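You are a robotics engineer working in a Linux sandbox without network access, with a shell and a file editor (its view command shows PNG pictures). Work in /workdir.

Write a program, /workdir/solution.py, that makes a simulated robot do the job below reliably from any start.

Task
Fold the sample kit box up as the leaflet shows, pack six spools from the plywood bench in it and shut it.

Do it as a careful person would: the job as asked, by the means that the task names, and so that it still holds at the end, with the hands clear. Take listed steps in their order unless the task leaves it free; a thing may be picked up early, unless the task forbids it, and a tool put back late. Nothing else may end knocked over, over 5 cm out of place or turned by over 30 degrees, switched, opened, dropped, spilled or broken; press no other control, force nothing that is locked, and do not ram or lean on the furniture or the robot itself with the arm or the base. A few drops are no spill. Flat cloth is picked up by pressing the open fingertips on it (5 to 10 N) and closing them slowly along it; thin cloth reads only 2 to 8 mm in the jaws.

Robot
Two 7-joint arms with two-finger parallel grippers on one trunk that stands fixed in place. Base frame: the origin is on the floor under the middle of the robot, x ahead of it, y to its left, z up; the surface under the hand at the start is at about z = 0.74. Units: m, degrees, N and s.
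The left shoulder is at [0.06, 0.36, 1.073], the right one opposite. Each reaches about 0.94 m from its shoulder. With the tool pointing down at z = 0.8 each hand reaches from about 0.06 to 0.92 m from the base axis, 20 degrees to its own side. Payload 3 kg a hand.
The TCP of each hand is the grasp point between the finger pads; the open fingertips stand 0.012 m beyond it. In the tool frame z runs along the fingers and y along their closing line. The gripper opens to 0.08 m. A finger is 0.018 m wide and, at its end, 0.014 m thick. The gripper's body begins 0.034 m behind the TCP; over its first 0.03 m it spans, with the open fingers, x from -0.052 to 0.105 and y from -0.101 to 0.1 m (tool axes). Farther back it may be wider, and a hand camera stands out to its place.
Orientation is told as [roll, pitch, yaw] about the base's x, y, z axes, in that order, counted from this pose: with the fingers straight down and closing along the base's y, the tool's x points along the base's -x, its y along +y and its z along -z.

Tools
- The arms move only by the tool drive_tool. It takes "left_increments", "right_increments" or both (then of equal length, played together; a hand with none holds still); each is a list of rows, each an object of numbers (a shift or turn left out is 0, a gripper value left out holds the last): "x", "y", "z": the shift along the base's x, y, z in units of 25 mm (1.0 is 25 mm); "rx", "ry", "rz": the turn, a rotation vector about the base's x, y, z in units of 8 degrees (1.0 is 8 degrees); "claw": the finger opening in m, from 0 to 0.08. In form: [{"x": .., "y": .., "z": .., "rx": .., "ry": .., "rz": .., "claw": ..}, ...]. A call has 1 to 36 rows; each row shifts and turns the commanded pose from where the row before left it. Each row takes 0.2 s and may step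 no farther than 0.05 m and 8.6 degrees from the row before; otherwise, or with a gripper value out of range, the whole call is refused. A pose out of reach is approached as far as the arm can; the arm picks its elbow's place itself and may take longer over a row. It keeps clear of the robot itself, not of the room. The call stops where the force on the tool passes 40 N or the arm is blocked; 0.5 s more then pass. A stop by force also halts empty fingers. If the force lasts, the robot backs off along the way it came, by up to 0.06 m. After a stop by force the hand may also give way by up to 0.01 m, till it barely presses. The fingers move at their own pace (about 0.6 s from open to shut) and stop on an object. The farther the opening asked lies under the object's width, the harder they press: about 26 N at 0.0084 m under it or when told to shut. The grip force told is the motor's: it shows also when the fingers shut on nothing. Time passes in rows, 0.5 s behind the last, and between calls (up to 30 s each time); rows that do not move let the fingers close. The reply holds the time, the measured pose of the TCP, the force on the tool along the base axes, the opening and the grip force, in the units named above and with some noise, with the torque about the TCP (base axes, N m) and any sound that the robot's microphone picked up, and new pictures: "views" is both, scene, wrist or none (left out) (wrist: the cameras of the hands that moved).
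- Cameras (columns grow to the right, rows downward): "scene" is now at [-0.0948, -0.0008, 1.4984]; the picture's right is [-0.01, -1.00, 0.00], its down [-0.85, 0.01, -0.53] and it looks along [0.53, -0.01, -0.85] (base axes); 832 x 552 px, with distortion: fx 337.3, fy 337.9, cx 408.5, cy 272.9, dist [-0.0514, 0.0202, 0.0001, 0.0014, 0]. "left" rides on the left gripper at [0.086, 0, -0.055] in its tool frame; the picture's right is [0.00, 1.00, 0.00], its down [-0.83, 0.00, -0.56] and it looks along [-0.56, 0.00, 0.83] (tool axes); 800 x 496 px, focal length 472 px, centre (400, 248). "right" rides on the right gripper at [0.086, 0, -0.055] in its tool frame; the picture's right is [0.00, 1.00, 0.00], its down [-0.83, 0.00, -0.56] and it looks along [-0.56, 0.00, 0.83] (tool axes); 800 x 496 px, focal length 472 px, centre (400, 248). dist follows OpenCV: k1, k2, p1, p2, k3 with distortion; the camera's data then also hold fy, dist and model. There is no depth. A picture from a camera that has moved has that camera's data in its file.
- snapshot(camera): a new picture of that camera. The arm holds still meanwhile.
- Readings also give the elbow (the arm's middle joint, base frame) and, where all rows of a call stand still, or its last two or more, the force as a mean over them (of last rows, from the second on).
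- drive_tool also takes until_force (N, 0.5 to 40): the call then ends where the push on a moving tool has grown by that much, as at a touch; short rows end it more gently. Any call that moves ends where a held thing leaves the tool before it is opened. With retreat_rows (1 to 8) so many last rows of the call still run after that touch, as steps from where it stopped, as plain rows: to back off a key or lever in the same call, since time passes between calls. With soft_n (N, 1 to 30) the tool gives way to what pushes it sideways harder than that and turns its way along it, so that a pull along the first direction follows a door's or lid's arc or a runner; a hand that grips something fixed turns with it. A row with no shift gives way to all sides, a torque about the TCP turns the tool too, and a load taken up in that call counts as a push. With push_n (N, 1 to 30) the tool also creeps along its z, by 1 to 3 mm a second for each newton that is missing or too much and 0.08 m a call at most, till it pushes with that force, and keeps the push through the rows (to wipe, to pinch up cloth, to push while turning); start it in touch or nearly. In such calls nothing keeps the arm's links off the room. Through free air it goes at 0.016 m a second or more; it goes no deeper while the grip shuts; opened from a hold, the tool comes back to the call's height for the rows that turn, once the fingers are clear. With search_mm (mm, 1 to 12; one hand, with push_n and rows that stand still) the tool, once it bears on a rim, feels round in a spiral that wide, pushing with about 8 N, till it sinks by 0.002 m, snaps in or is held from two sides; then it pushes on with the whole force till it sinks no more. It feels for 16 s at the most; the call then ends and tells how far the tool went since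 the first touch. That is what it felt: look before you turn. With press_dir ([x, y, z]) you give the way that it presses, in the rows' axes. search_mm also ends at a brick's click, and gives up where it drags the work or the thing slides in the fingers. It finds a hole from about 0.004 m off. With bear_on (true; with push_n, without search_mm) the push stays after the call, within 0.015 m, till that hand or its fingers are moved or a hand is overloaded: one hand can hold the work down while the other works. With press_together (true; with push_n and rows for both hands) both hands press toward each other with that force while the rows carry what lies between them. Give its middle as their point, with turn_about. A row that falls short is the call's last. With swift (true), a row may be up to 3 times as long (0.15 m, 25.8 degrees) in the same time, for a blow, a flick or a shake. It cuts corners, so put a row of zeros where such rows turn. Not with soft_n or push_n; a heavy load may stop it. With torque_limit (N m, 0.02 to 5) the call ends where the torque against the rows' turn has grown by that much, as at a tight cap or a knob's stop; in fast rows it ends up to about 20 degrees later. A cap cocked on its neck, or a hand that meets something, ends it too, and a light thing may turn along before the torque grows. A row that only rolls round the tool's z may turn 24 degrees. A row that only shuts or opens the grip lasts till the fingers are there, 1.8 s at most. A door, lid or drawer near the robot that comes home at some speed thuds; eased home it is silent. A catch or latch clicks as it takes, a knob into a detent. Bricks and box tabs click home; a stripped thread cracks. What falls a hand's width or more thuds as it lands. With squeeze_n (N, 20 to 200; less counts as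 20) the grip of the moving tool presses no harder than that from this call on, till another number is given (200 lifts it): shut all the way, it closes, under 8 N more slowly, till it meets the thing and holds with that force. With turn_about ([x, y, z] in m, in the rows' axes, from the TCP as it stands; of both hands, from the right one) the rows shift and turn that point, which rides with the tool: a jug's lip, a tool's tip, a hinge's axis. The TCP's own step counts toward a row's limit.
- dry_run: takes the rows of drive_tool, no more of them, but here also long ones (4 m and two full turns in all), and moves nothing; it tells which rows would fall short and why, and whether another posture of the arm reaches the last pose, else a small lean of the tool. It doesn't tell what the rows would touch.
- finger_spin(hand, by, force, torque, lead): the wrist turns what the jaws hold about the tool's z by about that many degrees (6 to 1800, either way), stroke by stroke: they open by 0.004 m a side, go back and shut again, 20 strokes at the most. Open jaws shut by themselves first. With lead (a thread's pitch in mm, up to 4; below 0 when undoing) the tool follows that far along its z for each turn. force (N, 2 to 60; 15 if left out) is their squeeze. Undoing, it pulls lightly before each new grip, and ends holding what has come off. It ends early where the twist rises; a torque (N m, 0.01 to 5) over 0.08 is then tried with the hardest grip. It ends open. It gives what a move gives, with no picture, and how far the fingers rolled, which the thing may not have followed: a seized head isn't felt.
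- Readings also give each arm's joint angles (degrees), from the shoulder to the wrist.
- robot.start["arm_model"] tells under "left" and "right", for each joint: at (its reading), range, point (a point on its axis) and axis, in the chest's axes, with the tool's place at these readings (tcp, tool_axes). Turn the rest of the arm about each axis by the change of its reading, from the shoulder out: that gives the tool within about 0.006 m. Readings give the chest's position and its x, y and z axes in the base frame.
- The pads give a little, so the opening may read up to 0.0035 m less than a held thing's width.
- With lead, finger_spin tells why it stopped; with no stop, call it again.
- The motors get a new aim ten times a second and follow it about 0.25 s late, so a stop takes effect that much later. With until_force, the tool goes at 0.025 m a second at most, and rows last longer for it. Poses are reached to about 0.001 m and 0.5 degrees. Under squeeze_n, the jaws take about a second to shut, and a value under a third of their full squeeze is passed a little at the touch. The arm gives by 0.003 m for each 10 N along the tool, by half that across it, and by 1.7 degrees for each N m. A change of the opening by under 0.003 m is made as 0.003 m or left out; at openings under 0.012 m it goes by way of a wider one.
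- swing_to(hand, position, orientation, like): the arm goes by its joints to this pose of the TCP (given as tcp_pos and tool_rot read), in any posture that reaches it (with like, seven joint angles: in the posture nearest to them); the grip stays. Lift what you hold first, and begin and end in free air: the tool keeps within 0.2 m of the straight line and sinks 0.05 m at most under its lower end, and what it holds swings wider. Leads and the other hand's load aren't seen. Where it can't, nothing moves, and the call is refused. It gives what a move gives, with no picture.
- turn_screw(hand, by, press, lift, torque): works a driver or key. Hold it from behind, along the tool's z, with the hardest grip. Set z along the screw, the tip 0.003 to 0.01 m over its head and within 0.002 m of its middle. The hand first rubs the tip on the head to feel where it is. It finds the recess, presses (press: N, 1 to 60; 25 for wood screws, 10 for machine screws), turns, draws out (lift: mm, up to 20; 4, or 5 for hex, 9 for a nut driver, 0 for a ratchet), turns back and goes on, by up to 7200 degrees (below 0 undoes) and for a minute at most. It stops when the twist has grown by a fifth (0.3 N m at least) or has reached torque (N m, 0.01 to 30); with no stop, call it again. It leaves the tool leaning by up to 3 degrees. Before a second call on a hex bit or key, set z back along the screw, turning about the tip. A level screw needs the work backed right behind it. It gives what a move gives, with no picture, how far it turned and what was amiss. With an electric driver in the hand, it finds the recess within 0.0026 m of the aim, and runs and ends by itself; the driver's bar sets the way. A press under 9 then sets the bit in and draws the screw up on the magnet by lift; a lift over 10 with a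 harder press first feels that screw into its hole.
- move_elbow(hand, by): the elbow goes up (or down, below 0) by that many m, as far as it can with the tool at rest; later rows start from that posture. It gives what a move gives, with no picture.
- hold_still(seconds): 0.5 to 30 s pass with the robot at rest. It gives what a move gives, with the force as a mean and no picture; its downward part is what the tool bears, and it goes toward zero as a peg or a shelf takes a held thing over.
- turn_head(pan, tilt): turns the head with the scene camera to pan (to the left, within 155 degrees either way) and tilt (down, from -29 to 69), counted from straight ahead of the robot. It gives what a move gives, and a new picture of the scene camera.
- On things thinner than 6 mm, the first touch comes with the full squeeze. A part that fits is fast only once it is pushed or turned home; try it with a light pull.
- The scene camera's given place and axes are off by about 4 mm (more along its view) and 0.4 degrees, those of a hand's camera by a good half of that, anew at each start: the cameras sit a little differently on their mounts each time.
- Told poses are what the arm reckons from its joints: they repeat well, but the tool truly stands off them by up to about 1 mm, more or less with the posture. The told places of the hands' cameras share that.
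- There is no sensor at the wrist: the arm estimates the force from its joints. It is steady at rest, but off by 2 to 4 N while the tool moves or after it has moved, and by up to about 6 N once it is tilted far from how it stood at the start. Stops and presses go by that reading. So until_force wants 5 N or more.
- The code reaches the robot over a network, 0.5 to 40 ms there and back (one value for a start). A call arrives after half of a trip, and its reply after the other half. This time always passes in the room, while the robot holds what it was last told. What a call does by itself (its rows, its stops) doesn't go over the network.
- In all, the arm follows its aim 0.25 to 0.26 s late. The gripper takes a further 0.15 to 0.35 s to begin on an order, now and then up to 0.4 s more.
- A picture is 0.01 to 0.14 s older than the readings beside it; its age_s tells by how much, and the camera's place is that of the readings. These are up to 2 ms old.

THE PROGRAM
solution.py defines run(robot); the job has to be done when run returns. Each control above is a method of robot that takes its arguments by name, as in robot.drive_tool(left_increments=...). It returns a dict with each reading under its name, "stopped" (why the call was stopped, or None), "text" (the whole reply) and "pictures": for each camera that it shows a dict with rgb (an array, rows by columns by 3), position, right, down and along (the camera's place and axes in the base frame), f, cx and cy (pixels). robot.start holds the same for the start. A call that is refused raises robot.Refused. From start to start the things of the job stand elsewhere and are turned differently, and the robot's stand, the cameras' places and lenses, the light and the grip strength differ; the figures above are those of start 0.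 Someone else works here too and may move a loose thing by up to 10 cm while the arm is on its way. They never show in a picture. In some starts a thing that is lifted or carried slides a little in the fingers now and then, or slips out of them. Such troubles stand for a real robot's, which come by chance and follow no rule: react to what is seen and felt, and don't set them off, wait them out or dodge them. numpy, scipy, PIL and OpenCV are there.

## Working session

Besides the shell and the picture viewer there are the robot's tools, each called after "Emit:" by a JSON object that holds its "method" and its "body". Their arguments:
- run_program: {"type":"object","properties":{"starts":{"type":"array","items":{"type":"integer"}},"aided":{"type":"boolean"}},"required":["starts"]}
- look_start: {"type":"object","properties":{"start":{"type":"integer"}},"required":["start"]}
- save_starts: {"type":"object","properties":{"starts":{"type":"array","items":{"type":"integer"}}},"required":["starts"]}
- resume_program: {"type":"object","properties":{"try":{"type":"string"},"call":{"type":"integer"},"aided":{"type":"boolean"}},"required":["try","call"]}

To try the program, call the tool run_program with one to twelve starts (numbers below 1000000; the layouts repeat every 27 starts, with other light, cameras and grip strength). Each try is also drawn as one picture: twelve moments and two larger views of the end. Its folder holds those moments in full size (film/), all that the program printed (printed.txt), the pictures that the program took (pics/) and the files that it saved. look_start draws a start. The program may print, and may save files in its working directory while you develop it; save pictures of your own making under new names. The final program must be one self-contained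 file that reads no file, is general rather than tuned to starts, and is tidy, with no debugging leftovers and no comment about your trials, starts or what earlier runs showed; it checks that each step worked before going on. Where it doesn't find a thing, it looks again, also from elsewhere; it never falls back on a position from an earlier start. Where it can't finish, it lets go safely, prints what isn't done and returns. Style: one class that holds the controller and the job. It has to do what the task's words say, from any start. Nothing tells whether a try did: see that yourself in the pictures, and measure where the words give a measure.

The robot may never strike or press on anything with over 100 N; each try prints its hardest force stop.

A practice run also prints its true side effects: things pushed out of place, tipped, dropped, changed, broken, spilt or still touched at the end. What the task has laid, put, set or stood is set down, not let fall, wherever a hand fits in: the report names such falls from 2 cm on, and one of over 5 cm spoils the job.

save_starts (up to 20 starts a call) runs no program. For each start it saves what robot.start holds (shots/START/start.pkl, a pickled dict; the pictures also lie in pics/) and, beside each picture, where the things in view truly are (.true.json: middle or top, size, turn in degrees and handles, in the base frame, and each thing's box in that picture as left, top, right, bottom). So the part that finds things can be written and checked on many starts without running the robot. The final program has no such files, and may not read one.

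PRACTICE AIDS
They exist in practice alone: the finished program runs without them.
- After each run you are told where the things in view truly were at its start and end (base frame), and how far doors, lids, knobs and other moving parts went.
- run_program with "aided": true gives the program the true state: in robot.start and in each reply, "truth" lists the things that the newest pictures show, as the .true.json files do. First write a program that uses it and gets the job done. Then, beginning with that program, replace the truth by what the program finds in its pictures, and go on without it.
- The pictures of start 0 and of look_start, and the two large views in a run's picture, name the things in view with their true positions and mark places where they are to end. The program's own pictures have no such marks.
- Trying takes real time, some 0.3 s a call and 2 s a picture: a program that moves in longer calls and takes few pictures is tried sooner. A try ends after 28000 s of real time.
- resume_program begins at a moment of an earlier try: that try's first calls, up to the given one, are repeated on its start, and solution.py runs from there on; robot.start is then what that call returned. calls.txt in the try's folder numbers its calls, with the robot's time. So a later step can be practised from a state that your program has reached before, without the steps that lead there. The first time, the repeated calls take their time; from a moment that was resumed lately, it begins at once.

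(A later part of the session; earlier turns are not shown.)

```bash
cd /workdir && cat src/5_job.py
```

```text
    # ------------------------------------------------------------ finding the things

    def set_parks(self):
        self.parks = {hand: np.array([max(self.box[0], 470), self.box[1] + 250 * SIGN[hand],
                                      self.box[2] + 250]) for hand in HANDS}

    def note_surroundings(self, view):
        """The leaflet stands right behind the blank, and a rack at the bench's left end."""
        self.leaflet = edge_points(self.box)[:, 0].max() + 5
        self.rack = np.array([bench_edge(view, self.box[:3] - 60 * X, -X, 450)[0] + 68,
                              bench_edge(view, self.box[:3] + (50, 350, 0), Y, 150)[1] + 18])

    def find_blank(self):
        """Finds the flat blank, and from several views of it how the cameras sit on the robot."""
        for attempt in range(3):
            views = self.photograph()
            guesses = [np.r_[x, y, BENCH, heading, np.zeros(len(NAMES) - 1)]
                       for x in (400, 550) for y in (-100, 100) for heading in (-15, 15)]
            if self.fit_box(views, [max((search(views[:1], guess, ()) for guess in guesses),
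                                        key=lambda x: x[0])[1]], calibrate=True):
                break
            self.parks = {hand: self.aims[hand][0] + (0, 60 * SIGN[hand], 20) for hand in HANDS}
            self.park()
        else:
            raise Failed("the flat box was not found")
        self.note_surroundings(views[0])
        self.set_parks()
        self.park()
        near = self.parks["left"][0] - self.box[0]
        views = []
        for u, v, z, heading in ((near, 170, 200, 0), (near, 190, 190, 60), (near, 170, 180, 120)):
            self.go({hand: [Pose(turn(Z, -self.box[3]) @ (u, s * v, z),
                                 upright(-s * heading - self.box[3]))]
                     for hand, s in SIGN.items()}, step=45)
            views += self.photograph(HANDS)
        self.park()
        self.views = self.photograph()
        self.perform(self.feel_height, [(hand,) for hand in HANDS])
        self.mounts = {name: np.zeros(6) for name in CAMERAS}
        self.require(self.fit_box(views + self.views, [self.box], calibrate=True),
                     "the box was not seen well")

    def feel_height(self, hand):
        """Touches the flat blank, which tells the bench's height better than the pictures do."""
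        card = Pose((0, SIGN[hand] * 20, 2 * HALF), across(hand, 0), 0)
        self.go({hand: [shifted(card, z=60), shifted(card, z=8, step=20)]}, step=45)
        self.go({hand: [shifted(card, z=-8)]}, step=0.8, until_force=7)
        if self.script is None:
            self.box[2] += self.here(hand).tip[2] - 2 * HALF
        self.go({hand: self.lifted(hand, 70)})

    def find_spools(self):
        """Lists the spools that the newest views show on the bench and in the box."""
        found = []
        for view in self.views:
            for score, top in spools_in(view, self.box[:3] + (20, 0, SPOOL_HEIGHT), (300, 480), 2):
                if self.is_packed(top):
                    sight = view["position"] - top
                    top = top + sight * 2 * HALF / sight[2]
                found.append((score + 0.2 * (view["name"] != "scene"), top))
        self.spools = []
        for _, top in sorted(found, key=lambda x: -x[0]):
            if all(norm(top - other) > 38 for other in self.spools):
                self.spools.append(top)

    def is_packed(self, top):
        u, v, _ = self.in_box(top)
        return -70 < u < 72 and abs(v) < 94

    # ------------------------------------------------------------ the tray

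    def take_edge(self, hand, edge, inward, axes, holder, push):
        """Sets the shut fingers on the bench and slides them against a flat panel's cut edge.

        The other hand goes down its path meanwhile. Gives where the edge is and the height at
        which the fingertips just touch the bench.
        """
        outside = Pose(np.array([*edge, 0.0]) - (FINGER + 2.5) * inward, axes, 0)
        self.go({hand: [shifted(outside, z=62), shifted(outside, z=9, step=20),
                        shifted(outside, z=3.5, step=1.5), shifted(outside, z=-2, step=0.6)],
                 OTHER[hand]: holder}, jolts=True)
        if self.script is not None:
            return np.array([*edge, 0.0])
        level = self.here(hand).tip[2] + 0.1
        self.require(abs(level) < 3, "the fingers did not reach the bench")
        outside = shifted(outside, z=level)
        self.go({hand: [outside]})
        idle, advance = self.force(hand) @ inward, 4.0
        while advance < 13:
            self.go({hand: [shifted(outside, *(advance * inward))]}, step=0.6, jolts=True)
            felt = idle - self.force(hand) @ inward
            if felt > push:
                reached = (self.here(hand).tip - outside.tip) @ inward
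                return outside.tip + (reached + FINGER) * inward - 0.7 * Z
            advance += min((push + 2.5 - felt) / 3.3, 2)
        raise Stopped("the card's edge was not felt")

    def fold_side(self, hand, u, attempt):
        """Pries a side up by its edge, gets a finger behind it and bends it well over."""
        s, name, holder = SIGN[hand], f"{hand} side", OTHER[hand]
        hinge, level = 94.0, 0.0
        hold = pressing(Pose((u, -s * 50, 4), across(holder, 12), 50), 8)

        def at(angle, radius, off=HALF, lower=0, lean=0):
            axes = upright(0, -s * lean)
            corner = (u, s * (hinge + radius * cos(angle) + off * sin(angle)),
                      level + HALF + radius * sin(angle) - off * cos(angle) - lower)
            return Pose(corner + s * FINGER * axes[:, 1], axes, 0)

        def over(angle):
            return at(angle, 33, lean=np.interp(angle, (80, 120), (0, 18)))

        self.go({hand: [Pose((u, s * 158, 75), upright(0), 0)], holder: hold[:1]}, step=45)
        self.look_before_touching()
        if self.angle(name) < 10:
            _, edge, level = self.take_edge(hand, (u, s * 137.4), -s * Y, upright(0), hold,
                                            5.5 + 1.5 * attempt)
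            hinge = abs(edge) - 43.4
            self.go({hand: [at(angle, 39.9 - 0.4 * attempt, 0.65) for angle in range(3, 40, 3)]},
                    step=4, hold=4, jolts=True)
            self.go({hand: [at(24, 45), at(12, 46), at(3, 46)]}, step=10)
            self.look({name: 15})
            self.require(self.angle(name) > 8, f"the {name} slipped off the finger")
            start, hinge = 12, 94.0
        else:
            start = min(self.angle(name), 80) - 3
            low = at(start - 6, 47, lower=4 * (start > 20))
            self.go({hand: [shifted(low, z=60), shifted(low, z=20), shifted(low, z=10), low],
                     holder: hold})
        path = [at(angle, 42.4, lower=np.interp(angle, (12, 50, 80), (7, 5, 9)))
                for angle in np.arange(start, 81, 6)]
        end = 155 + 4 * attempt * (start > 60)
        self.go({hand: path + [over(angle) for angle in (90, 100, 110, 120, 128, 133, 138, 143, 148,
                                                         152, end)]}, step=7)
        self.wait(10)
        self.go({hand: [over(135), over(120), over(100), Pose((u, s * 135, 40), upright(0)),
                        Pose((u, s * 150, 80), upright(0))]}, step=20)
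        self.go({holder: self.lifted(holder, 80)})

    def fold_ears(self, hand, ends, hold_at, lean, attempt):
        """Grips the ears of one side in turn and swings them in about their creases."""
        s, holder = SIGN[hand], OTHER[hand]
        if hold_at == "lid":
            hold = pressing(Pose((170, -s * 80, 4), across(holder, 12), 50), 7)
        else:
            hold = pressing(Pose((-115, -s * 78, 4), upright(90 * s, -12, Y), 0), 7)

        def at(e, angle, claw, out=0, z=26):
            radius = 40 if e > 0 else 45
            return Pose((e * (68.3 + radius * cos(angle)), s * (94 - radius * sin(angle)), z)
                        + out * np.array([e * sin(angle), s * cos(angle), 0]),
                        pitched(-s * angle, 0) if e > 0 else pitched(s * (angle - 180), -lean), claw)

        for i, end in enumerate(ends):
            e = 1 if end == "back" else -1
            start = max(self.angle(f"{hand} {end} ear"), 0)
            wide = 16 if start < 10 else 0
            if i == 0:
                self.go({hand: [at(e, start, 44, wide, 75)], holder: hold[:1]}, step=45)
                self.look_before_touching()
                self.go({holder: hold})
            self.go({hand: [at(e, start, 44, wide, 70)]
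                     + [at(e, start, claw, wide * share) for claw, share in
                        ((44, 1), (30, 0.6), (14, 0.25), (0, 0.12), (0, 0.06), (0, 0))]}, hold=1)
            self.require(0.8 < self.opening(hand) < 6, f"the {hand} {end} ear is not in the grip")
            last = 150 + 5 * attempt * (start > 60)
            self.go({hand: [at(e, angle, 0) for angle in np.linspace(start, last, 20)]})
            self.wait(4)
            self.go({hand: [at(e, angle, 0) for angle in np.linspace(last, 100, 8)[1:]]
                     + [at(e, 100, 16)] * 3 + [at(e, 100, 16, 0, 70)]})
        self.go({holder: self.lifted(holder, 80)})

    def roll_front(self, hand, attempt):
        """Stands the front wall up, rolls it in over the ears and sets its tabs in their slots."""
        s, holder = SIGN[hand], OTHER[hand]
        hold = pressing(Pose((50, -s * 8, 6.5), upright(0, 28, Y), 30), 8)

        def astride(inner, along, pitch=0, depth=0, spare=3):
            rear = front_point(90, 90, inner, along) - (0, depth)
            claw = (rear[0] + 73.5 + spare) / cos(pitch)
            u, z = rear - unit(pitch) * claw / 2
            return Pose((u, s * 50, z), turn(Y, -pitch) @ across(hand, 12), claw)

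        if self.angle("front wall") < 80:
            self.clicks = 0
        if self.angle("wall top") + self.angle("inner wall") < 50:
            self.raise_front(hand, hold, attempt)
            # The wall's top bears on the ears: only a push close to it creases it fully.
            self.go({hand: [astride(0, 25, 9, -2, 1), astride(0, 24, 18, -1, 0),
                            astride(4, 18, 18, 2, 0), astride(10, 12, 18, 5, 0)]}, step=3, hold=5)
            self.go({hand: [astride(12, 18, 12, 2, 1), astride(15, 25, 6, 1)]}, step=3)
        else:
            self.raise_rolled_front(hand, hold)
        self.go({hand: [astride(inner, along) for inner, along in
                        ((20, 32), (30, 34), (40, 35), (50, 36), (60, 37), (66, 37))]}, step=3)
        self.seat_front(hand, shifted(astride(66, 37, spare=0), u=-1, claw=0))
        self.go({holder: self.lifted(holder, 90)})
        self.require(self.clicks >= 2, "the inner wall's tabs did not click home")

    def seat_front(self, hand, pinch):
        """Pinches the inner wall upright, drags its tabs into their slots and presses them home."""
        self.go({hand: [pinch]}, hold=3, jolts=True)
        for _ in range(6):
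            if self.script is None and self.opening(hand) > 10.5:
                # Rocking the hand lifts the inner wall, whose tabs drag on the floor.
                pinch = shifted(pinch, u=self.here(hand).tip[0] - pinch.tip[0] - 2)
                self.go({hand: [pinch._replace(axes=turn(Y, pitch) @ pinch.axes)
                                for pitch in (4, 0, -4, -4, -4, 0)]}, hold=1)
        pinched = self.script is not None or self.opening(hand) < 13
        if pinched:
            pinch = shifted(pinch, u=self.here(hand).tip[0] - pinch.tip[0] - 0.7)
            self.go({hand: [pinch] * 2 + [shifted(pinch, z=-11)]}, step=1, hold=2, squeeze_n=20)
            if self.script is None and self.clicks < 2:
                self.go({hand: [shifted(pinch, z=-12, axes=across(hand, lean))
                                for lean in (15, 18, 15, 12, 9, 6, 9, 12) * 2]})
        free = self.here(hand)._replace(claw=26)
        self.go({hand: [free._replace(claw=None)] + [free] * 3 + [shifted(free, z=58 - free.tip[2])]},
                squeeze_n=200)
        self.require(pinched, "the inner wall did not come upright")
        top = Pose((-65, SIGN[hand] * 45, 48), across(hand, 12), 0)
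        self.go({hand: [shifted(top, z=10)] * 4 + [shifted(top, z=5), shifted(top, z=-6, step=2)]},
                hold=2)
        deeper = np.clip((31 - self.force(hand)[2]) / 3, 0, 7)
        self.go({hand: [shifted(top, z=-6 - deeper)]}, step=1, hold=4)
        self.go({hand: [shifted(top, z=10), shifted(top, v=SIGN[hand] * 70, z=25)]})

    def raise_front(self, hand, hold, attempt):
        """Pries the flat front up by its edge, then pushes it upright and its upper part over."""
        v, holder = SIGN[hand] * 50, OTHER[hand]

        def at(point, claw=0, lean=12):
            return Pose((point[0] - FINGER - claw / 2, v, point[1]), across(hand, lean), claw)

        def under(wall, top, out):
            return front_point(wall, top, top, 41.5 + out) - (0, 11)

        low = at(under(19, 0, 9))
        self.go({hand: [Pose((-182, v, 80), across(hand, 0), 0)], holder: hold[:1]}, step=45)
        self.look_before_touching()
        if self.angle("front wall") < 12:
            edge, _, level = self.take_edge(hand, (-164.5, v), X, across(hand, 0), hold,
                                            5.5 + 1.5 * attempt)
            path = [front_point(wall, min(0.7 * wall, 12), min(0.6 * wall, 11),
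                                np.interp(wall, (0, 25), (38.3, 40)) - 0.4 * attempt, 0.65)
                    + (edge + 163.2, level) for wall in [*np.arange(1, 15, 1.5), *range(16, 57, 3)]]
            self.go({hand: [at(point, lean=0) for point in path]}, step=7, hold=3, jolts=True)
            self.go({hand: [at(path[-1] + (-8, 0)), at(path[-1] + (-24, -2)), shifted(low, z=30),
                            low]}, step=20)
            self.look({"front wall": 21})
            self.require(self.angle("front wall") > 11, "the front slipped off the finger")
        else:
            self.go({hand: [shifted(low, z=60), shifted(low, z=20), shifted(low, z=10), low],
                     holder: hold})
        self.go({hand: [at(under(wall, top, -1), np.clip(2 * (wall - 40), 0, 40)) for wall, top in
                        ((19, 2), (22, 4), (26, 7), (32, 9), (38, 10), (44, 10), (50, 10), (56, 10),
                         (62, 10), (68, 11))]
                 + [at(front_point(wall, top, 10, 32), 40) for wall, top in
                    ((74, 12), (80, 13), (86, 14), (90, 17))]
                 + [at(front_point(90, top, 14, along), 40) for top, along in
                    ((24, 32), (32, 33), (40, 34), (50, 35), (60, 36), (68, 37), (76, 38))]}, step=7)

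    def raise_rolled_front(self, hand, hold):
        """Pushes a front that has sprung back upright, and gets the other finger on top of it."""
        def at(wall, claw, pitch):
            u, z = np.array([-74, -9]) + 43.2 * unit(180 - wall) + unit(pitch) * claw / 2
            return Pose((u, SIGN[hand] * 50, z), turn(Y, -pitch) @ across(hand, 12), claw)

        wall = min(self.angle("front wall"), 80) - 14
        start = shifted(at(wall, 80, 10), u=-4)
        self.go({hand: [shifted(start, z=70)], OTHER[hand]: hold[:1]}, step=45)
        self.look_before_touching()
        self.go({hand: [shifted(start, z=60), shifted(start, z=20), shifted(start, z=10), start],
                 OTHER[hand]: hold})
        self.go({hand: [at(angle, 80, 10) for angle in np.linspace(wall, 90, 8)]
                 + [at(90, claw, 20) for claw in (80, 80, 72, 64, 56, 48, 42, 42)]
                 + [at(90, 42, pitch) for pitch in (15, 10, 5)]}, step=5)

    # ------------------------------------------------------------ the lid

    @staticmethod
    def on_floor(hand):
        return pressing(Pose((-30, SIGN[hand] * 12, 4), upright(0, -9, Y), 70), 8)

    def raise_back(self, hand):
        """Tips the tray to get a hand under the lid, which then bends the back wall up."""
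        s, holder = SIGN[hand], OTHER[hand]
        pivot = np.array([-72.85, 0, 0])

        def tipped(angle, claw, z=0):
            tilt = turn(Y, -angle)
            return Pose(pivot + tilt @ ((-68.3, -s * 10, 20 + z) - pivot),
                        tilt @ across(holder, 10), claw)

        def behind(wall):
            return behind_lid(hand, wall, 105 if self.angle(f"{hand} wing") < 15 else 80)

        waiting, leaving = behind_lid(hand, 46, 165), behind_lid(hand, 36, 165)
        self.go({holder: [tipped(0, 30, 60)], hand: [shifted(waiting, z=50)]}, step=45)
        self.look_before_touching()
        self.go({holder: [tipped(0, 30, 45), tipped(0, 30), tipped(0, 16), tipped(0, 0)],
                 hand: [waiting]}, hold=3)
        self.require(6 < self.opening(holder) < 13, "the front wall is not in the grip")
        self.go({holder: [tipped(angle, 0, 0.5) for angle in np.linspace(0, 23, 7)]})
        self.go({hand: [behind(46)]})
        shares = np.linspace(0, 1, 9)[1:]
        self.go({holder: [tipped(23 * (1 - share), 0, -3 * share ** 4) for share in shares],
                 hand: [behind(46 + 4 * share) for share in shares]}, step=10)
        self.go({hand: [behind(wall) for wall in np.linspace(50, 94, 9)]}, step=12)
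        self.wait(3)
        self.go({hand: [behind(wall) for wall in np.linspace(90, 36, 6)] + [leaving]}, step=20)
        self.go({holder: [tipped(0, 0)] + [tipped(0, 30)] * 3 + [tipped(0, 30, 70)],
                 hand: [leaving] * 4 + [shifted(leaving, z=50)]})

    def lid_slope(self):
        u, z = lid_point(self.angle("back wall"), self.angle("lid"), 108)
        return np.degrees(np.arctan2(z, u - 71.5))

    def let_lid_back(self, hand, out):
        """Opens the fork on the upright lid by degrees, eases the lid back and draws the fork out."""
        pose = self.here(hand)
        self.go({hand: [pose._replace(claw=claw) for claw in range(16, 81, 8)]
                 + [astride_lid(hand, slope, out) for slope in (70, 64, 58, 53, 48)]}, step=12)
        outside = astride_lid(hand, 48, 165)
        self.go({hand: [shifted(outside._replace(step=12), v=-SIGN[hand] * 35), outside,
                        shifted(outside, z=40)]})
        self.go({OTHER[hand]: self.lifted(OTHER[hand], 90)})

    def fold_wing(self, hand, slant, attempt):
        """Stands the lid up, sweeps its wing round with one finger and pinches it to the lid.

        The fork slants forward by up to slant, so that the wing's edge rides on the fingertip.
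        """
        s, holder = SIGN[hand], OTHER[hand]
        hold = self.on_floor(holder)
        wing, rest = max(self.angle(f"{hand} wing"), 0), min(self.angle("back wall"), 60)

        def at(corner, heading, claw):
            ahead, out = corner - unit(heading) * claw / 2
            return Pose((71.5 - ahead, s * (89.6 + out), 96.5), fork(hand, 85, -heading), claw)

        def sweeping(angle):
            along = unit(90 - angle)
            corner = (np.interp(angle, (70, 120), (15 + 0.15 * slant, 23)) * along
                      + HALF * unit(180 - angle) + FINGER * (along - unit(slant)) * (angle < 90 - slant))
            give = (np.interp(angle, (0, 12, 60, 90, 145), (7, 11, 10, 6, 0)),
                    -np.interp(angle, (30, 70, 110, 145), (0, 6, 6, 1)))
            return at(corner + give, np.interp(angle, (90 - slant, 125), (slant, 0)),
                      np.interp(angle, (110, 120, 130, 145), (30, 28, 22, 15.5)))

        if wing < 60:
            way = [behind_lid(hand, rest - 11, 160, 30)]
            way += [behind_lid(hand, wall, 89.6 + 20 * cos(wing), 30)
                    for wall in np.linspace(rest - 11, 90, 9)]
        else:
            slopes = np.linspace(min(self.lid_slope(), 65) - 5, 75, 6)
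            way = [astride_lid(hand, slopes[0], 160)] + [astride_lid(hand, x, 78) for x in slopes]
            way += [at((0, -8) + claw * unit(slant), slant, claw) for claw in (80, 70, 60, 50, 40)]
        self.go({hand: [shifted(way[0], z=50)], holder: [shifted(hold[0], z=20)]}, step=45)
        self.look_before_touching()
        self.go({hand: way[:1], holder: hold})
        self.go({hand: way[1:]}, step=12)
        self.go({hand: [sweeping(angle) for angle in np.linspace(min(wing, 70), 145, 15)]}, step=4)
        self.go({hand: [sweeping(145)._replace(claw=7 - attempt)]}, hold=3)
        self.wait(4)
        self.let_lid_back(hand, 72)

    def fold_flap(self, hand, clamp):
        """One hand clamps the upright lid by its flat wing; the other bends the flap forward."""
        s, hold = SIGN[clamp], self.on_floor(hand)
        crease = np.array([79, 177.0])

        def on_flap(angle, radius):
            return crease + radius * unit(90 + angle) + HALF * unit(angle)

        def at(point, claw):
            return Pose((point[0], s * 64, point[1]), across(hand, 12), claw)

        def behind(angle, radius, claw):
            return at(on_flap(angle, radius) + (FINGER + claw / 2, 0), claw)

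        def astride(angle):
            claw = crease[0] + HALF + 16 - on_flap(angle, 24)[0]
            return at(on_flap(angle, 24) + (claw / 2, -1), claw)

        slopes = np.linspace(min(self.lid_slope(), 65) - 6, 70, 5)
        outside = astride_lid(clamp, slopes[0], 160)
        self.go({clamp: [shifted(outside, z=30)], hand: [shifted(hold[0], z=20)]}, step=45)
        self.look_before_touching()
        self.go({clamp: [outside], hand: hold})
        self.go({clamp: [astride_lid(clamp, slope, 92) for slope in slopes]
                 + [astride_lid(clamp, 78, 88, 50), astride_lid(clamp, 85, 85, 20),
                    Pose((79, s * 85, 151), fork(clamp), 0)]}, step=12, hold=4)
        self.require(0.8 < self.opening(clamp) < 6, "the lid is not in the grip")
        round_lid = [Pose((-60, -s * 40, 150), upright(0), 0),
                     Pose((-50, -s * 40, 260), upright(45 * s), 0)]
        self.go({hand: self.lifted(hand, 70) + round_lid + [shifted(behind(0, 28, 0), u=10, z=45)]},
                step=45)
        self.go({hand: [shifted(behind(0, 28, 0), u=10)]})
        self.go({hand: [behind(*values) for values in ((12, 28, 0), (25, 28, 0), (38, 29, 10),
                                                       (50, 30, 20), (62, 31, 30), (74, 33, 40),
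                                                       (85, 34, 40))]}, step=4)
        bent = astride(100)
        self.go({hand: [astride(90), bent]}, step=3)
        self.wait(4)
        self.go({hand: [shifted(bent, u=-10, z=14, claw=55)]
                 + [shifted(bent, u=-20, z=z, claw=80) for z in (26, 30, 75)]})
        self.go({hand: round_lid[::-1] + hold}, step=45)
        self.let_lid_back(clamp, 88)
```

```bash
cd /workdir && cat src/6_end.py src/dev.py e.py lg.sh ed.py
```

```text
    def shut_lid(self, hand):
        """Pushes the lid over with one finger while the other bends the flap in behind the front."""
        s, holder = SIGN[hand], OTHER[hand]

        def at(rear, claw, pitch):
            u, z = rear - unit(pitch) * claw / 2
            return Pose((u, -s * 20, z), turn(Y, -pitch) @ across(hand, 0), claw)

        def pushing(slope):
            if slope <= 90:
                rear = lid_point(slope, 0, 133, -HALF) - (0, np.interp(slope, (50, 70), (7, 14)))
            else:
                rear = lid_point(90, slope - 90, np.interp(slope, (90, 150), (119, 115)), -HALF)
            return at(rear, 70, np.interp(slope, (120, 157), (0, 4)))

        def tucking(slope, flap, along, u=0, z=0):
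            front = (lid_point(90, slope - 90, 133) + along * unit(slope + flap)
                     + HALF * unit(slope + flap - 90))
            below = (lid_point(90, slope - 90, 0, -HALF) - front) @ unit(slope - 90)
            pitch = np.degrees(np.arcsin(below / 48)) + slope - 180
            return at(front + 48 * unit(pitch) + (u, z), 48, pitch)

        def on_lid(z, claw=80, pitch=0):
            return at(np.array([-17, z]), claw, pitch)

        def backing(u, out=66, z=37):
            return Pose((u, -s * out, z), fork(holder, 62, -12), 0)

        corner = Pose((-76, -s * 86, 52.5), fork(holder, 58), 0)
        slope = np.clip(self.angle("back wall") + self.angle("lid"), 25, 80)
        start = shifted(pushing(slope), u=25)
        self.go({hand: [Pose((130, s * 110, 265), start.axes, 70), shifted(start, z=90)],
                 holder: [shifted(corner, z=50)]}, step=45)
        self.look_before_touching()
        self.go({hand: [start], holder: [shifted(corner, z=6), shifted(corner, step=2),
                                         shifted(corner, z=-7, step=2)]})
        self.go({hand: [pushing(angle) for angle in (*np.linspace(slope, 90, 7), *range(97, 154, 7),
                                                     157)]}, step=12)
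        self.go({holder: [shifted(corner, z=1, step=3), shifted(corner, v=-s * 54, z=21),
                          backing(0, 160, 70), backing(105, 140, 55), backing(105)]}, jolts=True)
        self.go({holder: [backing(87)]}, step=4)
        self.go({hand: [tucking(157, 55, 27)] * 2 + [tucking(157, 65, 27), tucking(157, 75, 27, 1)]},
                step=3)
        self.go({hand: [tucking(157, 85, 26, 2), tucking(158, 95, 25, 3, -1),
                        tucking(159, 108, 24, 4, -2)],
                 holder: [backing(86), backing(85), backing(84)]}, step=3)
        tucked = tucking(168, 105, 19, 4, -2)
        self.go({hand: [tucking(162, 108, 23, 4, -2), tucking(165, 107, 21, 4, -2), tucked]}, step=3)
        self.go({hand: [shifted(tucked, u=-8)], holder: [backing(87)]}, step=3)
        self.go({hand: [on_lid(59, 56, 9), on_lid(56, 64, 6), on_lid(53, 72, 3), on_lid(51)]}, step=5)
        self.go({hand: [on_lid(42)]}, step=3)
        self.wait(8)
        self.go({holder: [backing(102), backing(105, 150, 70)]})
        self.go({hand: [on_lid(60)._replace(step=5), on_lid(110)]})

    # ------------------------------------------------------------ the spools

    def obstacles(self, without):
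        """Points on the box and on the spools but one, in the box frame."""
        rim = SPOOL_RADIUS * np.c_[unit(np.arange(0, 360, 12)).T, np.zeros(30)]
        points = [edge_points(self.box, shrink) for shrink in (1, 0.8, 0.6, 0.4, 0.2)]
        points += [top + rim for top in self.spools if top is not without]
        return self.in_box(np.concatenate(points))

    def ways_to_move(self, top, goal):
        """Hands, and how to hold them to take a spool and to set it down, that leave them room."""
        points, start = self.obstacles(top), self.in_box(top)

        def roomy(spool, headings, lean, claw, enough, least):
            rooms = {heading: hand_room(Pose(spool - GRIP_DEPTH * Z, pitched(heading, lean), claw),
                                        points) for heading in headings}
            wanted = np.clip(max(rooms.values()) - 1, least, enough)
            return [heading for heading in rooms if rooms[heading] >= wanted]

        ways = []
        for hand, lean in product(sorted(HANDS, key=lambda h: -SIGN[h] * start[1]), (0, 14, -14)):
            easy = -45 * SIGN[hand]
            takes = roomy(start, range(-180, 180, 15), lean, 58, 4, 1)
            puts = roomy(goal, (-135, -45, 45, 135), lean, 49, 0.5, -2) if takes else []
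            for put in sorted(puts, key=lambda heading: abs(heading - easy))[:3]:
                take = min(takes, key=lambda heading: abs(heading - put) + 0.5 * abs(heading - easy))
                ways.append((hand, top, goal, take, put, lean))
        return ways

    def out_of_the_way(self, hand):
        s = SIGN[hand]
        return Pose(self.in_box(self.parks[hand] + 70 * s * Y - TIP * Z), upright(-45 * s))

    def move_spool(self, hand, top, goal, take, put, lean):
        """Takes a spool by its upper flange and sets it down with its top at goal (box frame)."""
        grip = Pose(self.in_box(top) - GRIP_DEPTH * Z, pitched(take, lean), 58)
        place = Pose(goal - GRIP_DEPTH * Z, pitched(put, lean))
        aside = self.out_of_the_way(OTHER[hand])
        under_lid = [Pose((-23, goal[1], 125), place.axes)] if abs(goal[1]) < 94 else []
        if self.is_packed(top):
            self.go({hand: under_lid, OTHER[hand]: [aside]}, step=45)
        self.go({hand: [shifted(grip, z=90)], OTHER[hand]: [aside]}, step=45)
        offset = self.spool_offset(hand, top)
        self.require(norm(offset) < 10, "the spool is not where it was")
        grip = shifted(grip, *offset)
        self.go({hand: [shifted(grip, z=27)]})
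        self.go({hand: [grip]}, step=5, until_force=8)
        self.require(self.here(hand).tip[2] < grip.tip[2] + 3, "a finger met something")
        self.go({hand: [grip._replace(claw=0)]})
        self.require(38 < self.opening(hand) < 47, "the spool is not in the grip")
        self.carrying = True
        landed = self.carry(hand, grip._replace(claw=None), place)
        self.carrying = False
        rest = self.here(hand)._replace(claw=49)
        self.go({hand: [shifted(rest, z=0.5)] * 3 + [shifted(rest, z=30, step=10), shifted(rest, z=95)]
                 + (under_lid if landed else [])})
        self.require(landed, "the spool could not be brought to its place")

    def spool_offset(self, hand, top):
        """How far from top the hand's camera sees a spool, in the box frame; 15 mm if it doesn't."""
        if self.script is not None:
            return np.zeros(3)
        seen = spools_in(self.photograph([hand])[0], top, (60, 60), 1, self.carrying)
        return min([place - top for _, place in seen] + [15 * X], key=norm) @ turn(Z, self.box[3])

    def carry(self, hand, grip, place):
        """Brings the held spool to its place, round the lid, or else back; tells which it did."""
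        height = CARRY_HEIGHT + SPOOL_HEIGHT - GRIP_DEPTH
        u, v, _ = grip.tip
        way = [Pose((u, v, height), grip.axes)]
        over = [Pose((*place.tip[:2], height), place.axes)]
        if abs(place.tip[1]) < 94 < abs(v):
            side = np.sign(v)
            if u > 40:
                way += [Pose((u, side * max(abs(v), 205), height), grip.axes),
                        Pose((40, side * 205, height), grip.axes)]
            way.append(Pose((-23, side * 135, height), place.axes))
            over.insert(0, Pose((-23, place.tip[1], height), place.axes))
        try:
            self.go({hand: way}, step=25)
            tcp, axes = self.measured(hand)
            slid = norm(self.spool_offset(hand, tcp + TIP * axes[:, 2] + GRIP_DEPTH * Z))
            over = [shifted(pose, z=max(slid - 2, 0)) for pose in way[-1:] + over]
            self.go({hand: over}, step=25)
            if self.lower_spool(hand, place):
                return True
            self.go({hand: over[::-1]}, step=25)
        except Stopped as trouble:
            print(f"While carrying a spool: {trouble}")
        self.require(self.opening(hand) > 38, "the spool has slipped out of the grip")
        gone = norm(self.here(hand).tip[:2] - (u, v)) + 3
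        self.go({hand: [pose for pose in way[::-1] if norm(np.subtract(pose.tip[:2], (u, v))) < gone]},
                step=25)
        self.lower_spool(hand, grip)
        return False

    def lower_spool(self, hand, place):
        """Lowers the spool until it bears on something; tells whether that is as low as meant."""
        self.require(self.opening(hand) > 38, "the spool has slipped out of the grip")
        self.go({hand: [shifted(place, z=-2)]}, step=5, until_force=6)
        return self.here(hand).tip[2] < place.tip[2] + 17

    def free_edge(self, hand):
        """The u at which the fingers have most room beside this side, and the spools in their way."""
        def in_way(u):
            return [top for top in self.spools
                    if norm(np.maximum(abs(self.in_box(top)[:2] - (u, 158 * SIGN[hand]))
                                       - (11, 21), 0)) < SPOOL_RADIUS + 4]

        return min(((u, in_way(u)) for u in (0, 12, -12, 24, -24, 36, -36)), key=lambda x: len(x[1]))

    def move_aside(self, top):
        """Stands a spool on a free spot of the bench a little farther from the box."""
        u, v, z = self.in_box(top)
        others = [self.in_box(other) for other in self.spools if other is not top]
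        spots = [np.array([u + ahead, np.sign(v) * out, z])
                 for out in range(220, 301, 20) for ahead in range(-80, 81, 20)
                 if -60 < (turn(Z, self.box[3]) @ (u + ahead, np.sign(v) * out, 0))[0] < 180]
        self.require(spots, "there is no free spot for a spool")
        goal = max(spots, key=lambda spot: min([75] + [norm(spot - other) for other in others])
                   - 0.1 * norm(spot - (u, v, z)))
        self.perform(self.move_spool, self.ways_to_move(top, goal))

    def is_settled(self, top):
        return norm(np.subtract(PLACES, self.in_box(top)[:2])).min() < 6

    def pack_one(self, attempt):
        """Brings the spool that is nearest to a free place there; a stray one in the box first."""
        def is_free(place, top):
            return all(norm(self.in_box(other)[:2] - place) > 43
                       for other in self.spools if other is not top)

        loose = [top for top in self.spools if not self.is_settled(top)]
        pairs = sorted(((top, np.array([*place, SPOOL_HEIGHT + 2 * HALF]))
                        for top, place in product(loose, PLACES) if is_free(place, top)),
                       key=lambda pair: (not self.is_packed(pair[0]),
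                                         norm(self.in_box(pair[0]) - pair[1]) - abs(pair[1][1])))
        choices = list(islice(filter(None, (self.ways_to_move(*pair) for pair in pairs)), 1 + attempt))
        if choices:
            self.fetched = choices[-1][0][1]
            self.perform(self.move_spool, choices[-1])
            return
        self.require(attempt, "no spool was seen that a hand has room to take")
        _, v, _ = self.in_box(loose[0] if loose else self.fetched)
        by = -np.sign(v) * (np.clip(170 - abs(v), 20, 110) if loose else 70)
        self.perform(self.shift_box, [(hand, by) for hand in HANDS])

    def shift_box(self, hand, by):
        """Slides the box sideways by its front wall, to uncover a spool that is under the lid."""
        wall = Pose((-68.3, 0, 32), across(hand, 10), 24)
        self.go({hand: [shifted(wall, z=60)], OTHER[hand]: [self.out_of_the_way(OTHER[hand])]}, step=45)
        self.look_before_touching()
        self.go({hand: [shifted(wall, z=20)]})
        self.go({hand: [wall]}, step=5, until_force=8)
        self.go({hand: [wall._replace(claw=0)]})
        self.require(6 < self.opening(hand) < 13, "the front wall is not in the grip")
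        moved = shifted(wall, v=by)
        self.go({hand: [moved._replace(claw=0, step=5)] + [moved] * 4 + [shifted(moved, z=60)]})
        if self.script is None:
            self.box[:3] += turn(Z, self.box[3]) @ (0, by, 0)

    # ------------------------------------------------------------ the order of the job

    def see_to(self, name, done, work, hoped, tries=4):
        """Works at a step until the pictures show it done. hoped guesses the angles it leaves."""
        self.shunned = {hand: [] for hand in HANDS}
        for attempt in range(tries):
            if done():
                return
            try:
                work(attempt)
            except (Stopped, self.robot.Refused) as trouble:
                print(f"{name}: {trouble}")
                self.back_off()
            self.look_around(hoped)
        if not done():
            raise Failed(name)

    def face_box(self, outward, hoped):
        """Turns both hands' cameras toward the box from the parks, or from beside them."""
        self.go({hand: [Pose(self.in_box(self.parks[hand] + outward * SIGN[hand] * Y - TIP * Z),
                             across(hand, 8), 80)] for hand in HANDS}, step=45)
        self.look(hoped)

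    def look_around(self, hoped):
        """Looks at the box and the spools, from other places too if they are not all seen."""
        for outward in (0, 70, -50):
            try:
                self.perform(self.face_box, [(outward, hoped)])
                self.find_spools()
                if len(self.spools) >= 6 or self.angle("lid") > 30:
                    break
            except (Stopped, self.robot.Refused) as trouble:
                print(f"While looking: {trouble}")
        self.set_parks()

    def work_at_side(self, hand, attempt):
        u, in_way = self.free_edge(hand)
        if in_way:
            self.move_aside(in_way[0])
        else:
            self.perform(self.fold_side, [(hand, u, attempt)])

    def steps(self):
        """The job in the leaflet's order: name, test of the result, work, angles hoped for."""
        def past(angle, *creases):
            return lambda: all(self.angle(crease) >= angle for crease in creases)

        def hands_by_heading():
            return sorted(HANDS, key=lambda hand: SIGN[hand] * self.box[3])

        for hand in HANDS:
            side, ears = f"{hand} side", [f"{hand} back ear", f"{hand} front ear"]
            yield (f"clearing the {side}", lambda: not self.free_edge(hand)[1],
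                   lambda n: self.move_aside(self.free_edge(hand)[1][0]), {})
            yield (f"folding the {side}", past(82, side), lambda n: self.work_at_side(hand, n),
                   {side: 87, **dict.fromkeys(ears, -13)})
        for hand in HANDS:
            ears = [f"{hand} back ear", f"{hand} front ear"]
            yield (f"folding the {hand} ears", past(78, *ears),
                   lambda n: self.perform(self.fold_ears, [
                       (hand, [ear.split()[1] for ear in ears if self.angle(ear) < 78], place, lean, n)
                       for place in ("lid", "front") for lean in (0, 10, 15)]), dict.fromkeys(ears, 86))
        yield ("rolling the front in", lambda: self.clicks >= 2 and self.angle("front wall") > 80,
               lambda n: self.perform(self.roll_front, [(hand, n) for hand in hands_by_heading()]),
               dict.fromkeys(FRONT, 90))
        lid = {"back wall": 44, "lid": 5}
        first, second = hands_by_heading()
        raised = past(32, "back wall")

        def raise_back(_):
            self.perform(self.raise_back, [(second,), (first,)])

        def wing_step(hand):
            return (f"folding the lid's {hand} wing", past(80, f"{hand} wing"),
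                    lambda n: self.perform(self.fold_wing, [(hand, slant, n) for slant in (40, 30, 20)])
                    if raised() else raise_back(n), {**lid, f"{hand} wing": 88})

        yield "raising the back wall", raised, raise_back, lid
        yield wing_step(first)
        yield ("folding the flap", past(48, "flap"),
               lambda n: self.perform(self.fold_flap, [(first, second)])
               if raised() else raise_back(n), {**lid, "flap": 60})
        yield wing_step(second)
        for count in range(1, 7):
            yield (f"packing spool {count}", lambda: sum(map(self.is_settled, self.spools)) >= count,
                   self.pack_one, lid, 8)
        yield ("shutting the lid", lambda: self.angle("back wall") + self.angle("lid") > 174,
               lambda n: self.perform(self.shut_lid, [(hand,) for hand in hands_by_heading()]),
               {"back wall": 88, "lid": 94, "flap": 85})

    def run(self):
        try:
            self.find_blank()
            self.find_spools()
            for step in self.steps():
                self.see_to(*step)
            print("The box is folded, packed and shut.")
        except (Failed, Stopped, self.robot.Refused) as trouble:
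            self.back_off()
            print(f"Not done: {trouble}, and all that follows it.")


def run(robot):
    BoxPacker(robot).run()


# ================================================================ DEV ONLY
import pickle as _pk, os as _os, time as _time
np.set_printoptions(suppress=True, linewidth=220, precision=1)
cv2.setNumThreads(1)
import builtins as _b
_F=None
def print(*a):
    global _F
    if _F is None: _F=open('log.txt','w')
    _b.print(*a,file=_F,flush=True); t=' '.join(map(str,a))
    if not t.startswith((' ','==')) and not t[0].isdigit(): _b.print(t.split('(the readings')[0][:150])
def _ab(n): return {'lid':'LID','flap':'FLAP','wall top':'TOP','inner wall':'IN','front wall':'FW','back wall':'BW','floor':'hd'}.get(n,''.join(w[0] for w in n.split()))
class _Log:
    def __init__(s, r, n0=0):
        s._r=r; s.start=dict(r.start); s.Refused=r.Refused; s.n=n0; s.job=None; s.truth={}; s.spools=[]; s.t=r.start.get('t',0); s.L=[]
    def __getattr__(s, name):
        def f(**k):
            s.n+=1
            try: d=getattr(s._r,name)(**k)
            except s.Refused as e:
                print('   REFUSED',name,str(e)[:200]); raise
            s.t=d.get('t',s.t); j=s.job
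            s.L.append((s.n,name,k,{a:b for a,b in d.items() if a!='pictures'}))
            if name=='snapshot':
                T=d.get('truth') or []
                if isinstance(T,dict): T=T.get('things',[])
                if k['camera']=='scene': s.truth={}; s.spools=[x for x in T if x['name']=='spool']
                s.truth.update({x['name']:x for x in T})
                return d
            out='%3d t%.0f %s'%(s.n,s.t,{'drive_tool':'','hold_still':'wait'}.get(name,name)); old=j.reading; j.reading=d
            for h in HANDS:
                F=j.force(h)
                if h+'_increments' in k or k.get('hand')==h:
                    p,R=j.measured(h); out+=' %s%s F%s o%.1f'%(h[0].upper(),j.in_box(p+TIP*R[:,2]),np.round(F).astype(int),j.opening(h))
                elif norm(F)>7: out+=' (%s F%s)'%(h[0],np.round(F).astype(int))
            if name=='swing_to': out+=' miss%.0f'%abs(j.joints(k['hand'])-k['like']).max()
            extra=[l for l in d['text'].split('\n') if l and not l.startswith(('t:','left_','right_','chest','head','left joints','right joints','stops so far','stopped in'))]
            j.reading=old
            if name=='swing_to' and not d['stopped'] and abs(np.array(d[k['hand']+'_joint angles'])-k['like']).max()<6 and not extra: return d
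            print(out,*extra,'STOP '+str(d['stopped']) if d['stopped'] else '')
            return d
        return f
class Dev(BoxPacker):
    KEEP=('aims','mounts','box','spools','parks','leaflet','clicks','rack','fetched')
    until=None
    def __init__(s, robot, run=None, call=0, hoped=None):
        r=_Log(robot,call); r.job=s
        if run:
            k=max(k for k in [int(f[6:-4]) for f in _os.listdir('/workdir/runs/'+run) if f.startswith('state_')] if k<=call)
            st=_pk.load(open('/workdir/runs/%s/state_%d.pkl'%(run,k),'rb')); r.start={**st['start'],**r.start}
        BoxPacker.__init__(s,r); s.resumed=bool(run)
        if run: s.__dict__.update({a:v for a,v in st.items() if a!='start' and (a!='aims' or k==call)})
        s.hoped=hoped
    def save(s):
        _pk.dump({**{k:getattr(s,k) for k in s.KEEP},'start':{k:v for k,v in s.robot.start.items() if k!='pictures'}},open('state_%d.pkl'%s.robot.n,'wb'))
        _pk.dump(s.robot.L,open('log.pkl','wb'))
    def find_blank(s):
        if not s.resumed: BoxPacker.find_blank(s)
        elif s.hoped: s.look_around(s.hoped)
        else: s.views=s.photograph()
    def see_to(s,name,done,*a,**k):
        if not done():
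            if s.until and s.until in name: s.save(); raise Failed('dev stop before '+name)
            print('== %s (call %d, t%.0f)'%(name,s.robot.n,s.robot.t)); s.save()
        BoxPacker.see_to(s,name,done,*a,**k)
    def plan(s,paths):
        m,p=BoxPacker.plan(s,paths); s.merits.append(int(m)); return m,p
    def perform(s,step,variants):
        s.merits=[]; real=step
        def logged(*a):
            if s.script is None and (real.__name__!='face_box' or s.merits[0]<12): print('  %s%s merits%s'%(real.__name__,[x if not isinstance(x,np.ndarray) else x.round().tolist() for x in a],s.merits))
            return real(*a)
        BoxPacker.perform(s,logged,variants)
    def fit_box(s,views,guesses,creases=(),calibrate=False):
        global refine
        keep=refine; got=[]
        def spy(*a): got.append(keep(*a)); return got[-1]
        refine=spy
        try: ok=BoxPacker.fit_box(s,views,guesses,creases,calibrate)
        finally: refine=keep
        n_=len(got); got=[max(got,key=lambda f:(2*f[3]-f[2]).sum())]
        T=s.robot.truth; b=T.get('sample kit box'); e,m=got[0][2:]
        out='  fit@%d %s %d/%d %s'%(s.robot.n,('ok' if ok else 'BAD')+'*'*(n_-1),m.sum(),e.sum(),got[0][0][:4])
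        if b: out+=' err%s t%s'%(got[0][0][[0,1,3]]-(b['centre'][0]*1000,b['centre'][1]*1000,b['yaw']+90),b['tilt'])
        for i,n in enumerate(NAMES[1:],1):
            x=T.get('sample kit box '+n.replace('wing','lid wing').replace('flap','lid flap')); v=got[0][0][3+i] if n in creases else s.box[3+i]
            if n in creases or (x and abs(x['now']-v)>4): out+=' %s%s=%.0f(%s)'%('' if n in creases else '!',_ab(n),v,'%.0f'%x['now'] if x else '?')+('[%d/%d]'%(m[i],e[i]) if n in creases else '')
        print(out); return ok
    def find_spools(s):
        BoxPacker.find_spools(s); T=s.robot.spools
        if T:
            P=np.array([x['centre'][:2] for x in T])*1000; err=[norm(P-x[:2]).min() for x in s.spools]
            if len(s.spools)!=6 or max(err)>3 or any(x['tilt']>3 for x in T): print('  spools %d err%s true %d tilts %s'%(len(s.spools),np.array(err),len(T),[x['tilt'] for x in T]))
        elif len(s.spools)!=6: print('  spools %d'%len(s.spools))
    def run(s):
        try: BoxPacker.run(s)
        finally: s.save(); print('end call %d t%.0f cpu%.0f'%(s.robot.n,s.robot.t,_time.process_time()))
def run(robot):
    Dev(robot).run()
# sh lg.sh RUN from-pattern lines
f=runs/$1/log.txt; [ -f $f ] || f=runs/$1/printed.txt
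sed -e 's/(the readings.*//; s/stopped in //; s/the force on the tool passed its limit//; s/\[ */[/g; s/  */ /g' $f | awk -v p="$2" -v n="${3:-40}" 'index($0,p)&&!on{on=1} on&&n-->0' | cut -c1-${4:-190}
def sub(f,a,b):
    f='src/'+[x for x in __import__('os').listdir('src') if x.startswith(f)][0]
    s=open(f).read(); assert s.count(a)==1,(f,a,s.count(a)); open(f,'w').write(s.replace(a,b))
def between(f,a,b,new):
    "replace from the start of a up to (not including) b"
    f='src/'+[x for x in __import__('os').listdir('src') if x.startswith(f)][0]
    s=open(f).read(); assert s.count(a)==1,(f,a,s.count(a)); i=s.index(a); k=s.index(b,i+1) if b else len(s); open(f,'w').write(s[:i]+new+s[k:])
```

```bash
cd /workdir && sh lg.sh 060_start23 "== raising" 44; echo ------; sh lg.sh 060_start14 "== raising" 24; echo -----; sh lg.sh 060_start15 "== raising" 20
```

```text
== raising the back wall (call 167, t307)
 raise_back['right'] merits[25]
170 t317 L[-69.2 10.1 79.5] F[-2 -2 3] o29.6 R[159.9 -169.9 128.5] F[-1 0 0] o0.0 
 fit@173 ok 488/541 [454.6 57.8 740.4 -20.3]
174 t321 L[-68.4 9.8 20.2] F[-2 -2 2] o9.4 R[159.3 -169.4 78.3] F[-1 0 -2] o0.0 
175 t323 L[-76.5 10. 19.9] F[2 -2 -1] o9.4 
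176 t324 R[161.8 -111.4 78.5] F[5 -5 0] o0.0 
177 t326 L[-68.4 9.8 20. ] F[-4 0 9] o9.4 R[152.3 -109.4 81.7] F[-1 0 0] o0.0 
178 t328 (l F[-3 0 9]) R[73.2 -105.8 96. ] F[0 0 0] o0.0 
179 t332 wait (l F[-3 0 10]) 
180 t335 (l F[-4 0 9]) R[177. -171.2 66.3] F[-1 -1 -1] o0.0 
181 t337 L[-68.6 9.6 89.8] F[-1 -1 -1] o30.4 R[177.7 -171. 116.6] F[-1 -1 -4] o0.0 
182 t339 L[-71.9 238.1 238.4] F[-2 -2 -2] o30.4 R[105.5 -219.8 246. ] F[2 0 -2] o0.0 
183 t344 swing_to R[100.8 -228.2 238.1] F[-1 0 0] o0.0 miss8 
184 t345 L[-72. 240.3 238.4] F[-2 -3 1] o79.6 R[101.2 -229.8 238. ] F[-2 1 1] o79.9 
 fit@187 ok*** 940/1025 [455. 57.6 740.4 -20. ] BW=1(?)[45/52] LID=2(?)[19/19]
188 t349 swing_to R[93.9 -228.5 239.7] F[0 -1 0] o79.9 miss6 
 raise_back['right'] merits[25]
192 t356 L[-68.5 10.2 79.8] F[0 0 0] o30.0 R[159.6 -169.5 128.3] F[0 0 -1] o0.0 
 fit@195 ok 500/552 [454.3 58.4 740.4 -19.9]
196 t360 L[-68.1 10.4 20.1] F[-1 -1 1] o9.4 R[160.1 -168.8 79. ] F[0 -1 -1] o0.0 
197 t362 L[-76.5 10.2 20.3] F[-1 -1 0] o9.4 
198 t362 R[159.1 -108.9 78.2] F[-1 -1 -2] o0.0 
199 t365 L[-67.4 9.9 19.4] F[-5 -3 10] o11.6 R[152.6 -108.6 81.8] F[-1 -1 -3] o0.0 
200 t367 R[73.8 -105.2 95.6] F[2 -3 -2] o0.0 
201 t371 wait 
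202 t373 R[176.9 -170. 66.5] F[0 -1 -1] o0.0 
203 t376 L[-68.4 10.7 89.5] F[-1 -2 -2] o30.4 R[177.4 -170.4 116.3] F[-1 1 -2] o0.0 
204 t378 L[-70.2 238.4 238. ] F[0 -3 -1] o30.4 R[105.3 -220.2 245.3] F[-2 1 -1] o0.0 
206 t382 L[-69.9 240.6 237.9] F[-2 -3 1] o79.7 R[100. -230.4 238. ] F[-1 -1 0] o80.0 
 fit@209 ok*** 853/994 [454.5 58.6 740.4 -19.5] BW=42(?)[46/52] LID=1(?)[14/18]
== folding the lid's left wing (call 209, t382)
 fold_wing['left', 20, 0] merits[-49, -28, -17]
215 t399 L[199.4 170.4 108.8] F[0 -1 0] o29.6 R[-30.3 -12.4 85.9] F[0 0 0] o70.0 
 fit@218 ok 390/488 [454.4 58.8 740.4 -19.5]
219 t403 L[199.6 170.4 59.4] F[0 -2 2] o29.6 R[-30.4 -11.9 3.5] F[-2 -6 16] o70.1 
220 t408 L[94.7 109.4 96. ] F[4 0 0] o29.1 (r F[-1 -5 16]) 
221 t413 L[65.6 73.3 96.9] F[2 7 3] o16.7 (r F[1 -6 17]) 
222 t414 L[65.8 73.1 96.7] F[2 0 1] o12.4 STOP row 3 (left hand): the held thing left the tool; the commanded pose is now the measured one
223 t416 R[-29.3 -12.7 3.8] F[1 -1 0] o70.0 STOP row 3 (left hand): the held thing left the tool; the commanded pose is now the measured one
224 t416 L[65.9 73.2 96.9] F[1 0 2] o16.1 STOP row 1 (left hand): the held thing left the tool; the commanded pose is now the measured one
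225 t417 R[-29.3 -12.5 3.9] F[1 -1 0] o70.0 
226 t418 L[65.9 73.1 97.1] F[1 -1 2] o7.5 
227 t420 R[-29.2 -12.4 3.5] F[1 -6 16] o70.1 
------
== raising the back wall (call 187, t335)
 raise_back['right'] merits[25]
189 t342 L[-68. 10.1 79.9] F[1 0 -1] o30.2 R[159.1 -169.4 127.9] F[-1 -1 0] o0.0 
 fit@192 ok 549/574 [497.1 -83. 740.6 -2.8]
193 t346 L[-68.4 9.3 19.8] F[0 -1 -1] o9.3 R[159.4 -169.8 78.3] F[-2 0 0] o0.0 
194 t348 L[-76.3 9.8 19.9] F[-1 1 -1] o9.3 
195 t349 (l F[-6 7 0]) R[161.9 -113.1 78.8] F[5 -6 3] o0.0 
196 t351 L[-68.7 9.1 19.7] F[-2 0 7] o9.3 R[152.4 -108.5 82.4] F[-2 -1 0] o0.0 
197 t353 (l F[-2 1 7]) R[72.7 -104.2 96. ] F[0 -1 -2] o0.0 
198 t357 wait (l F[-1 0 8]) 
199 t360 (l F[-1 0 7]) R[176.9 -169.8 66.6] F[-1 -1 0] o0.0 
200 t362 L[-68.5 9.9 89.6] F[0 -1 -1] o30.2 R[176.3 -169.4 117. ] F[-1 -1 1] o0.0 
201 t364 L[-11.6 247.7 238.1] F[1 -1 0] o30.2 R[17.8 -238.4 245.1] F[0 1 -1] o0.0 
203 t369 L[-12.1 250.1 237.3] F[0 -1 -1] o79.5 R[12.6 -249.4 238. ] F[0 1 1] o79.7 
 fit@206 ok*** 1083/1146 [497.5 -81.9 740.6 -2.5] BW=-0(?)[41/43] LID=0(?)[16/18]
 raise_back['right'] merits[25]
209 t378 L[-67.9 10.7 80.6] F[0 1 0] o30.1 R[159.1 -168.8 128.4] F[-1 -1 0] o0.0 
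 fit@212 ok 546/573 [497.2 -82.8 740.6 -2.4]
213 t381 L[-68.4 10.4 20.4] F[2 0 -1] o9.3 R[159.2 -169.3 78.3] F[0 -3 0] o0.0 
214 t384 L[-76.8 10.4 20.6] F[0 0 0] o9.3 
215 t384 R[159.3 -109.5 78.4] F[0 -3 0] o0.0 
216 t387 L[-67.2 9.7 20.8] F[1 3 8] o9.4 R[152.6 -109.2 81.6] F[0 -3 -2] o0.0 
217 t389 (l F[0 3 9]) R[73.1 -105.8 96.1] F[3 -3 0] o0.0 
218 t392 wait (l F[-1 3 9]) 
-----
== raising the back wall (call 164, t300)
 raise_back['right'] merits[25]
168 t309 L[-68.8 10.2 79.6] F[2 1 2] o29.4 R[160.3 -169.5 128.6] F[0 3 3] o0.0 
 fit@171 ok 502/530 [484.4 -142.2 741.2 -8.5]
172 t312 L[-68.6 10.5 19.9] F[2 1 2] o9.4 R[160.4 -169.2 78.2] F[1 2 0] o0.0 
173 t314 L[-76.4 10.6 20.8] F[1 1 3] o9.4 
174 t315 R[160.1 -109.8 78.2] F[0 3 1] o0.0 
175 t318 L[-67.6 10.1 20.6] F[1 2 11] o9.7 R[153.3 -109. 81.7] F[-1 5 -1] o0.0 
176 t320 (l F[0 3 10]) R[74.3 -105.5 96.2] F[3 0 1] o0.0 
177 t323 wait (l F[0 3 10]) 
178 t326 (l F[2 4 9]) R[177.2 -169.6 66.7] F[-2 4 2] o0.0 
179 t328 L[-68.5 11.2 89.6] F[1 2 2] o30.4 R[177.2 -170.3 116. ] F[-2 4 2] o0.0 
180 t331 L[-36. 245.9 238.4] F[2 2 2] o30.4 R[42.9 -237. 245.6] F[0 4 3] o0.0 
183 t338 L[-35.7 248.1 238.3] F[2 2 3] o80.0 R[38.1 -246.4 238. ] F[0 3 1] o79.8 
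 fit@186 ok*** 922/1017 [484.9 -141.3 741.2 -8.4] BW=41(?)[48/54] LID=1(?)[12/17]
== folding the lid's left wing (call 186, t338)
 fold_wing['left', 30, 0] merits[-8, 17]
195 t355 L[199.3 170.9 108.1] F[3 2 5] o29.4 R[-30.8 -11.6 86.4] F[0 3 3] o69.7 
 fit@198 ok 315/335 [484.5 -141.9 741.2 -8.4]
199 t359 L[200.2 170.7 57.5] F[4 3 6] o29.4 R[-30.5 -11.6 3.2] F[-1 2 23] o69.7 
```

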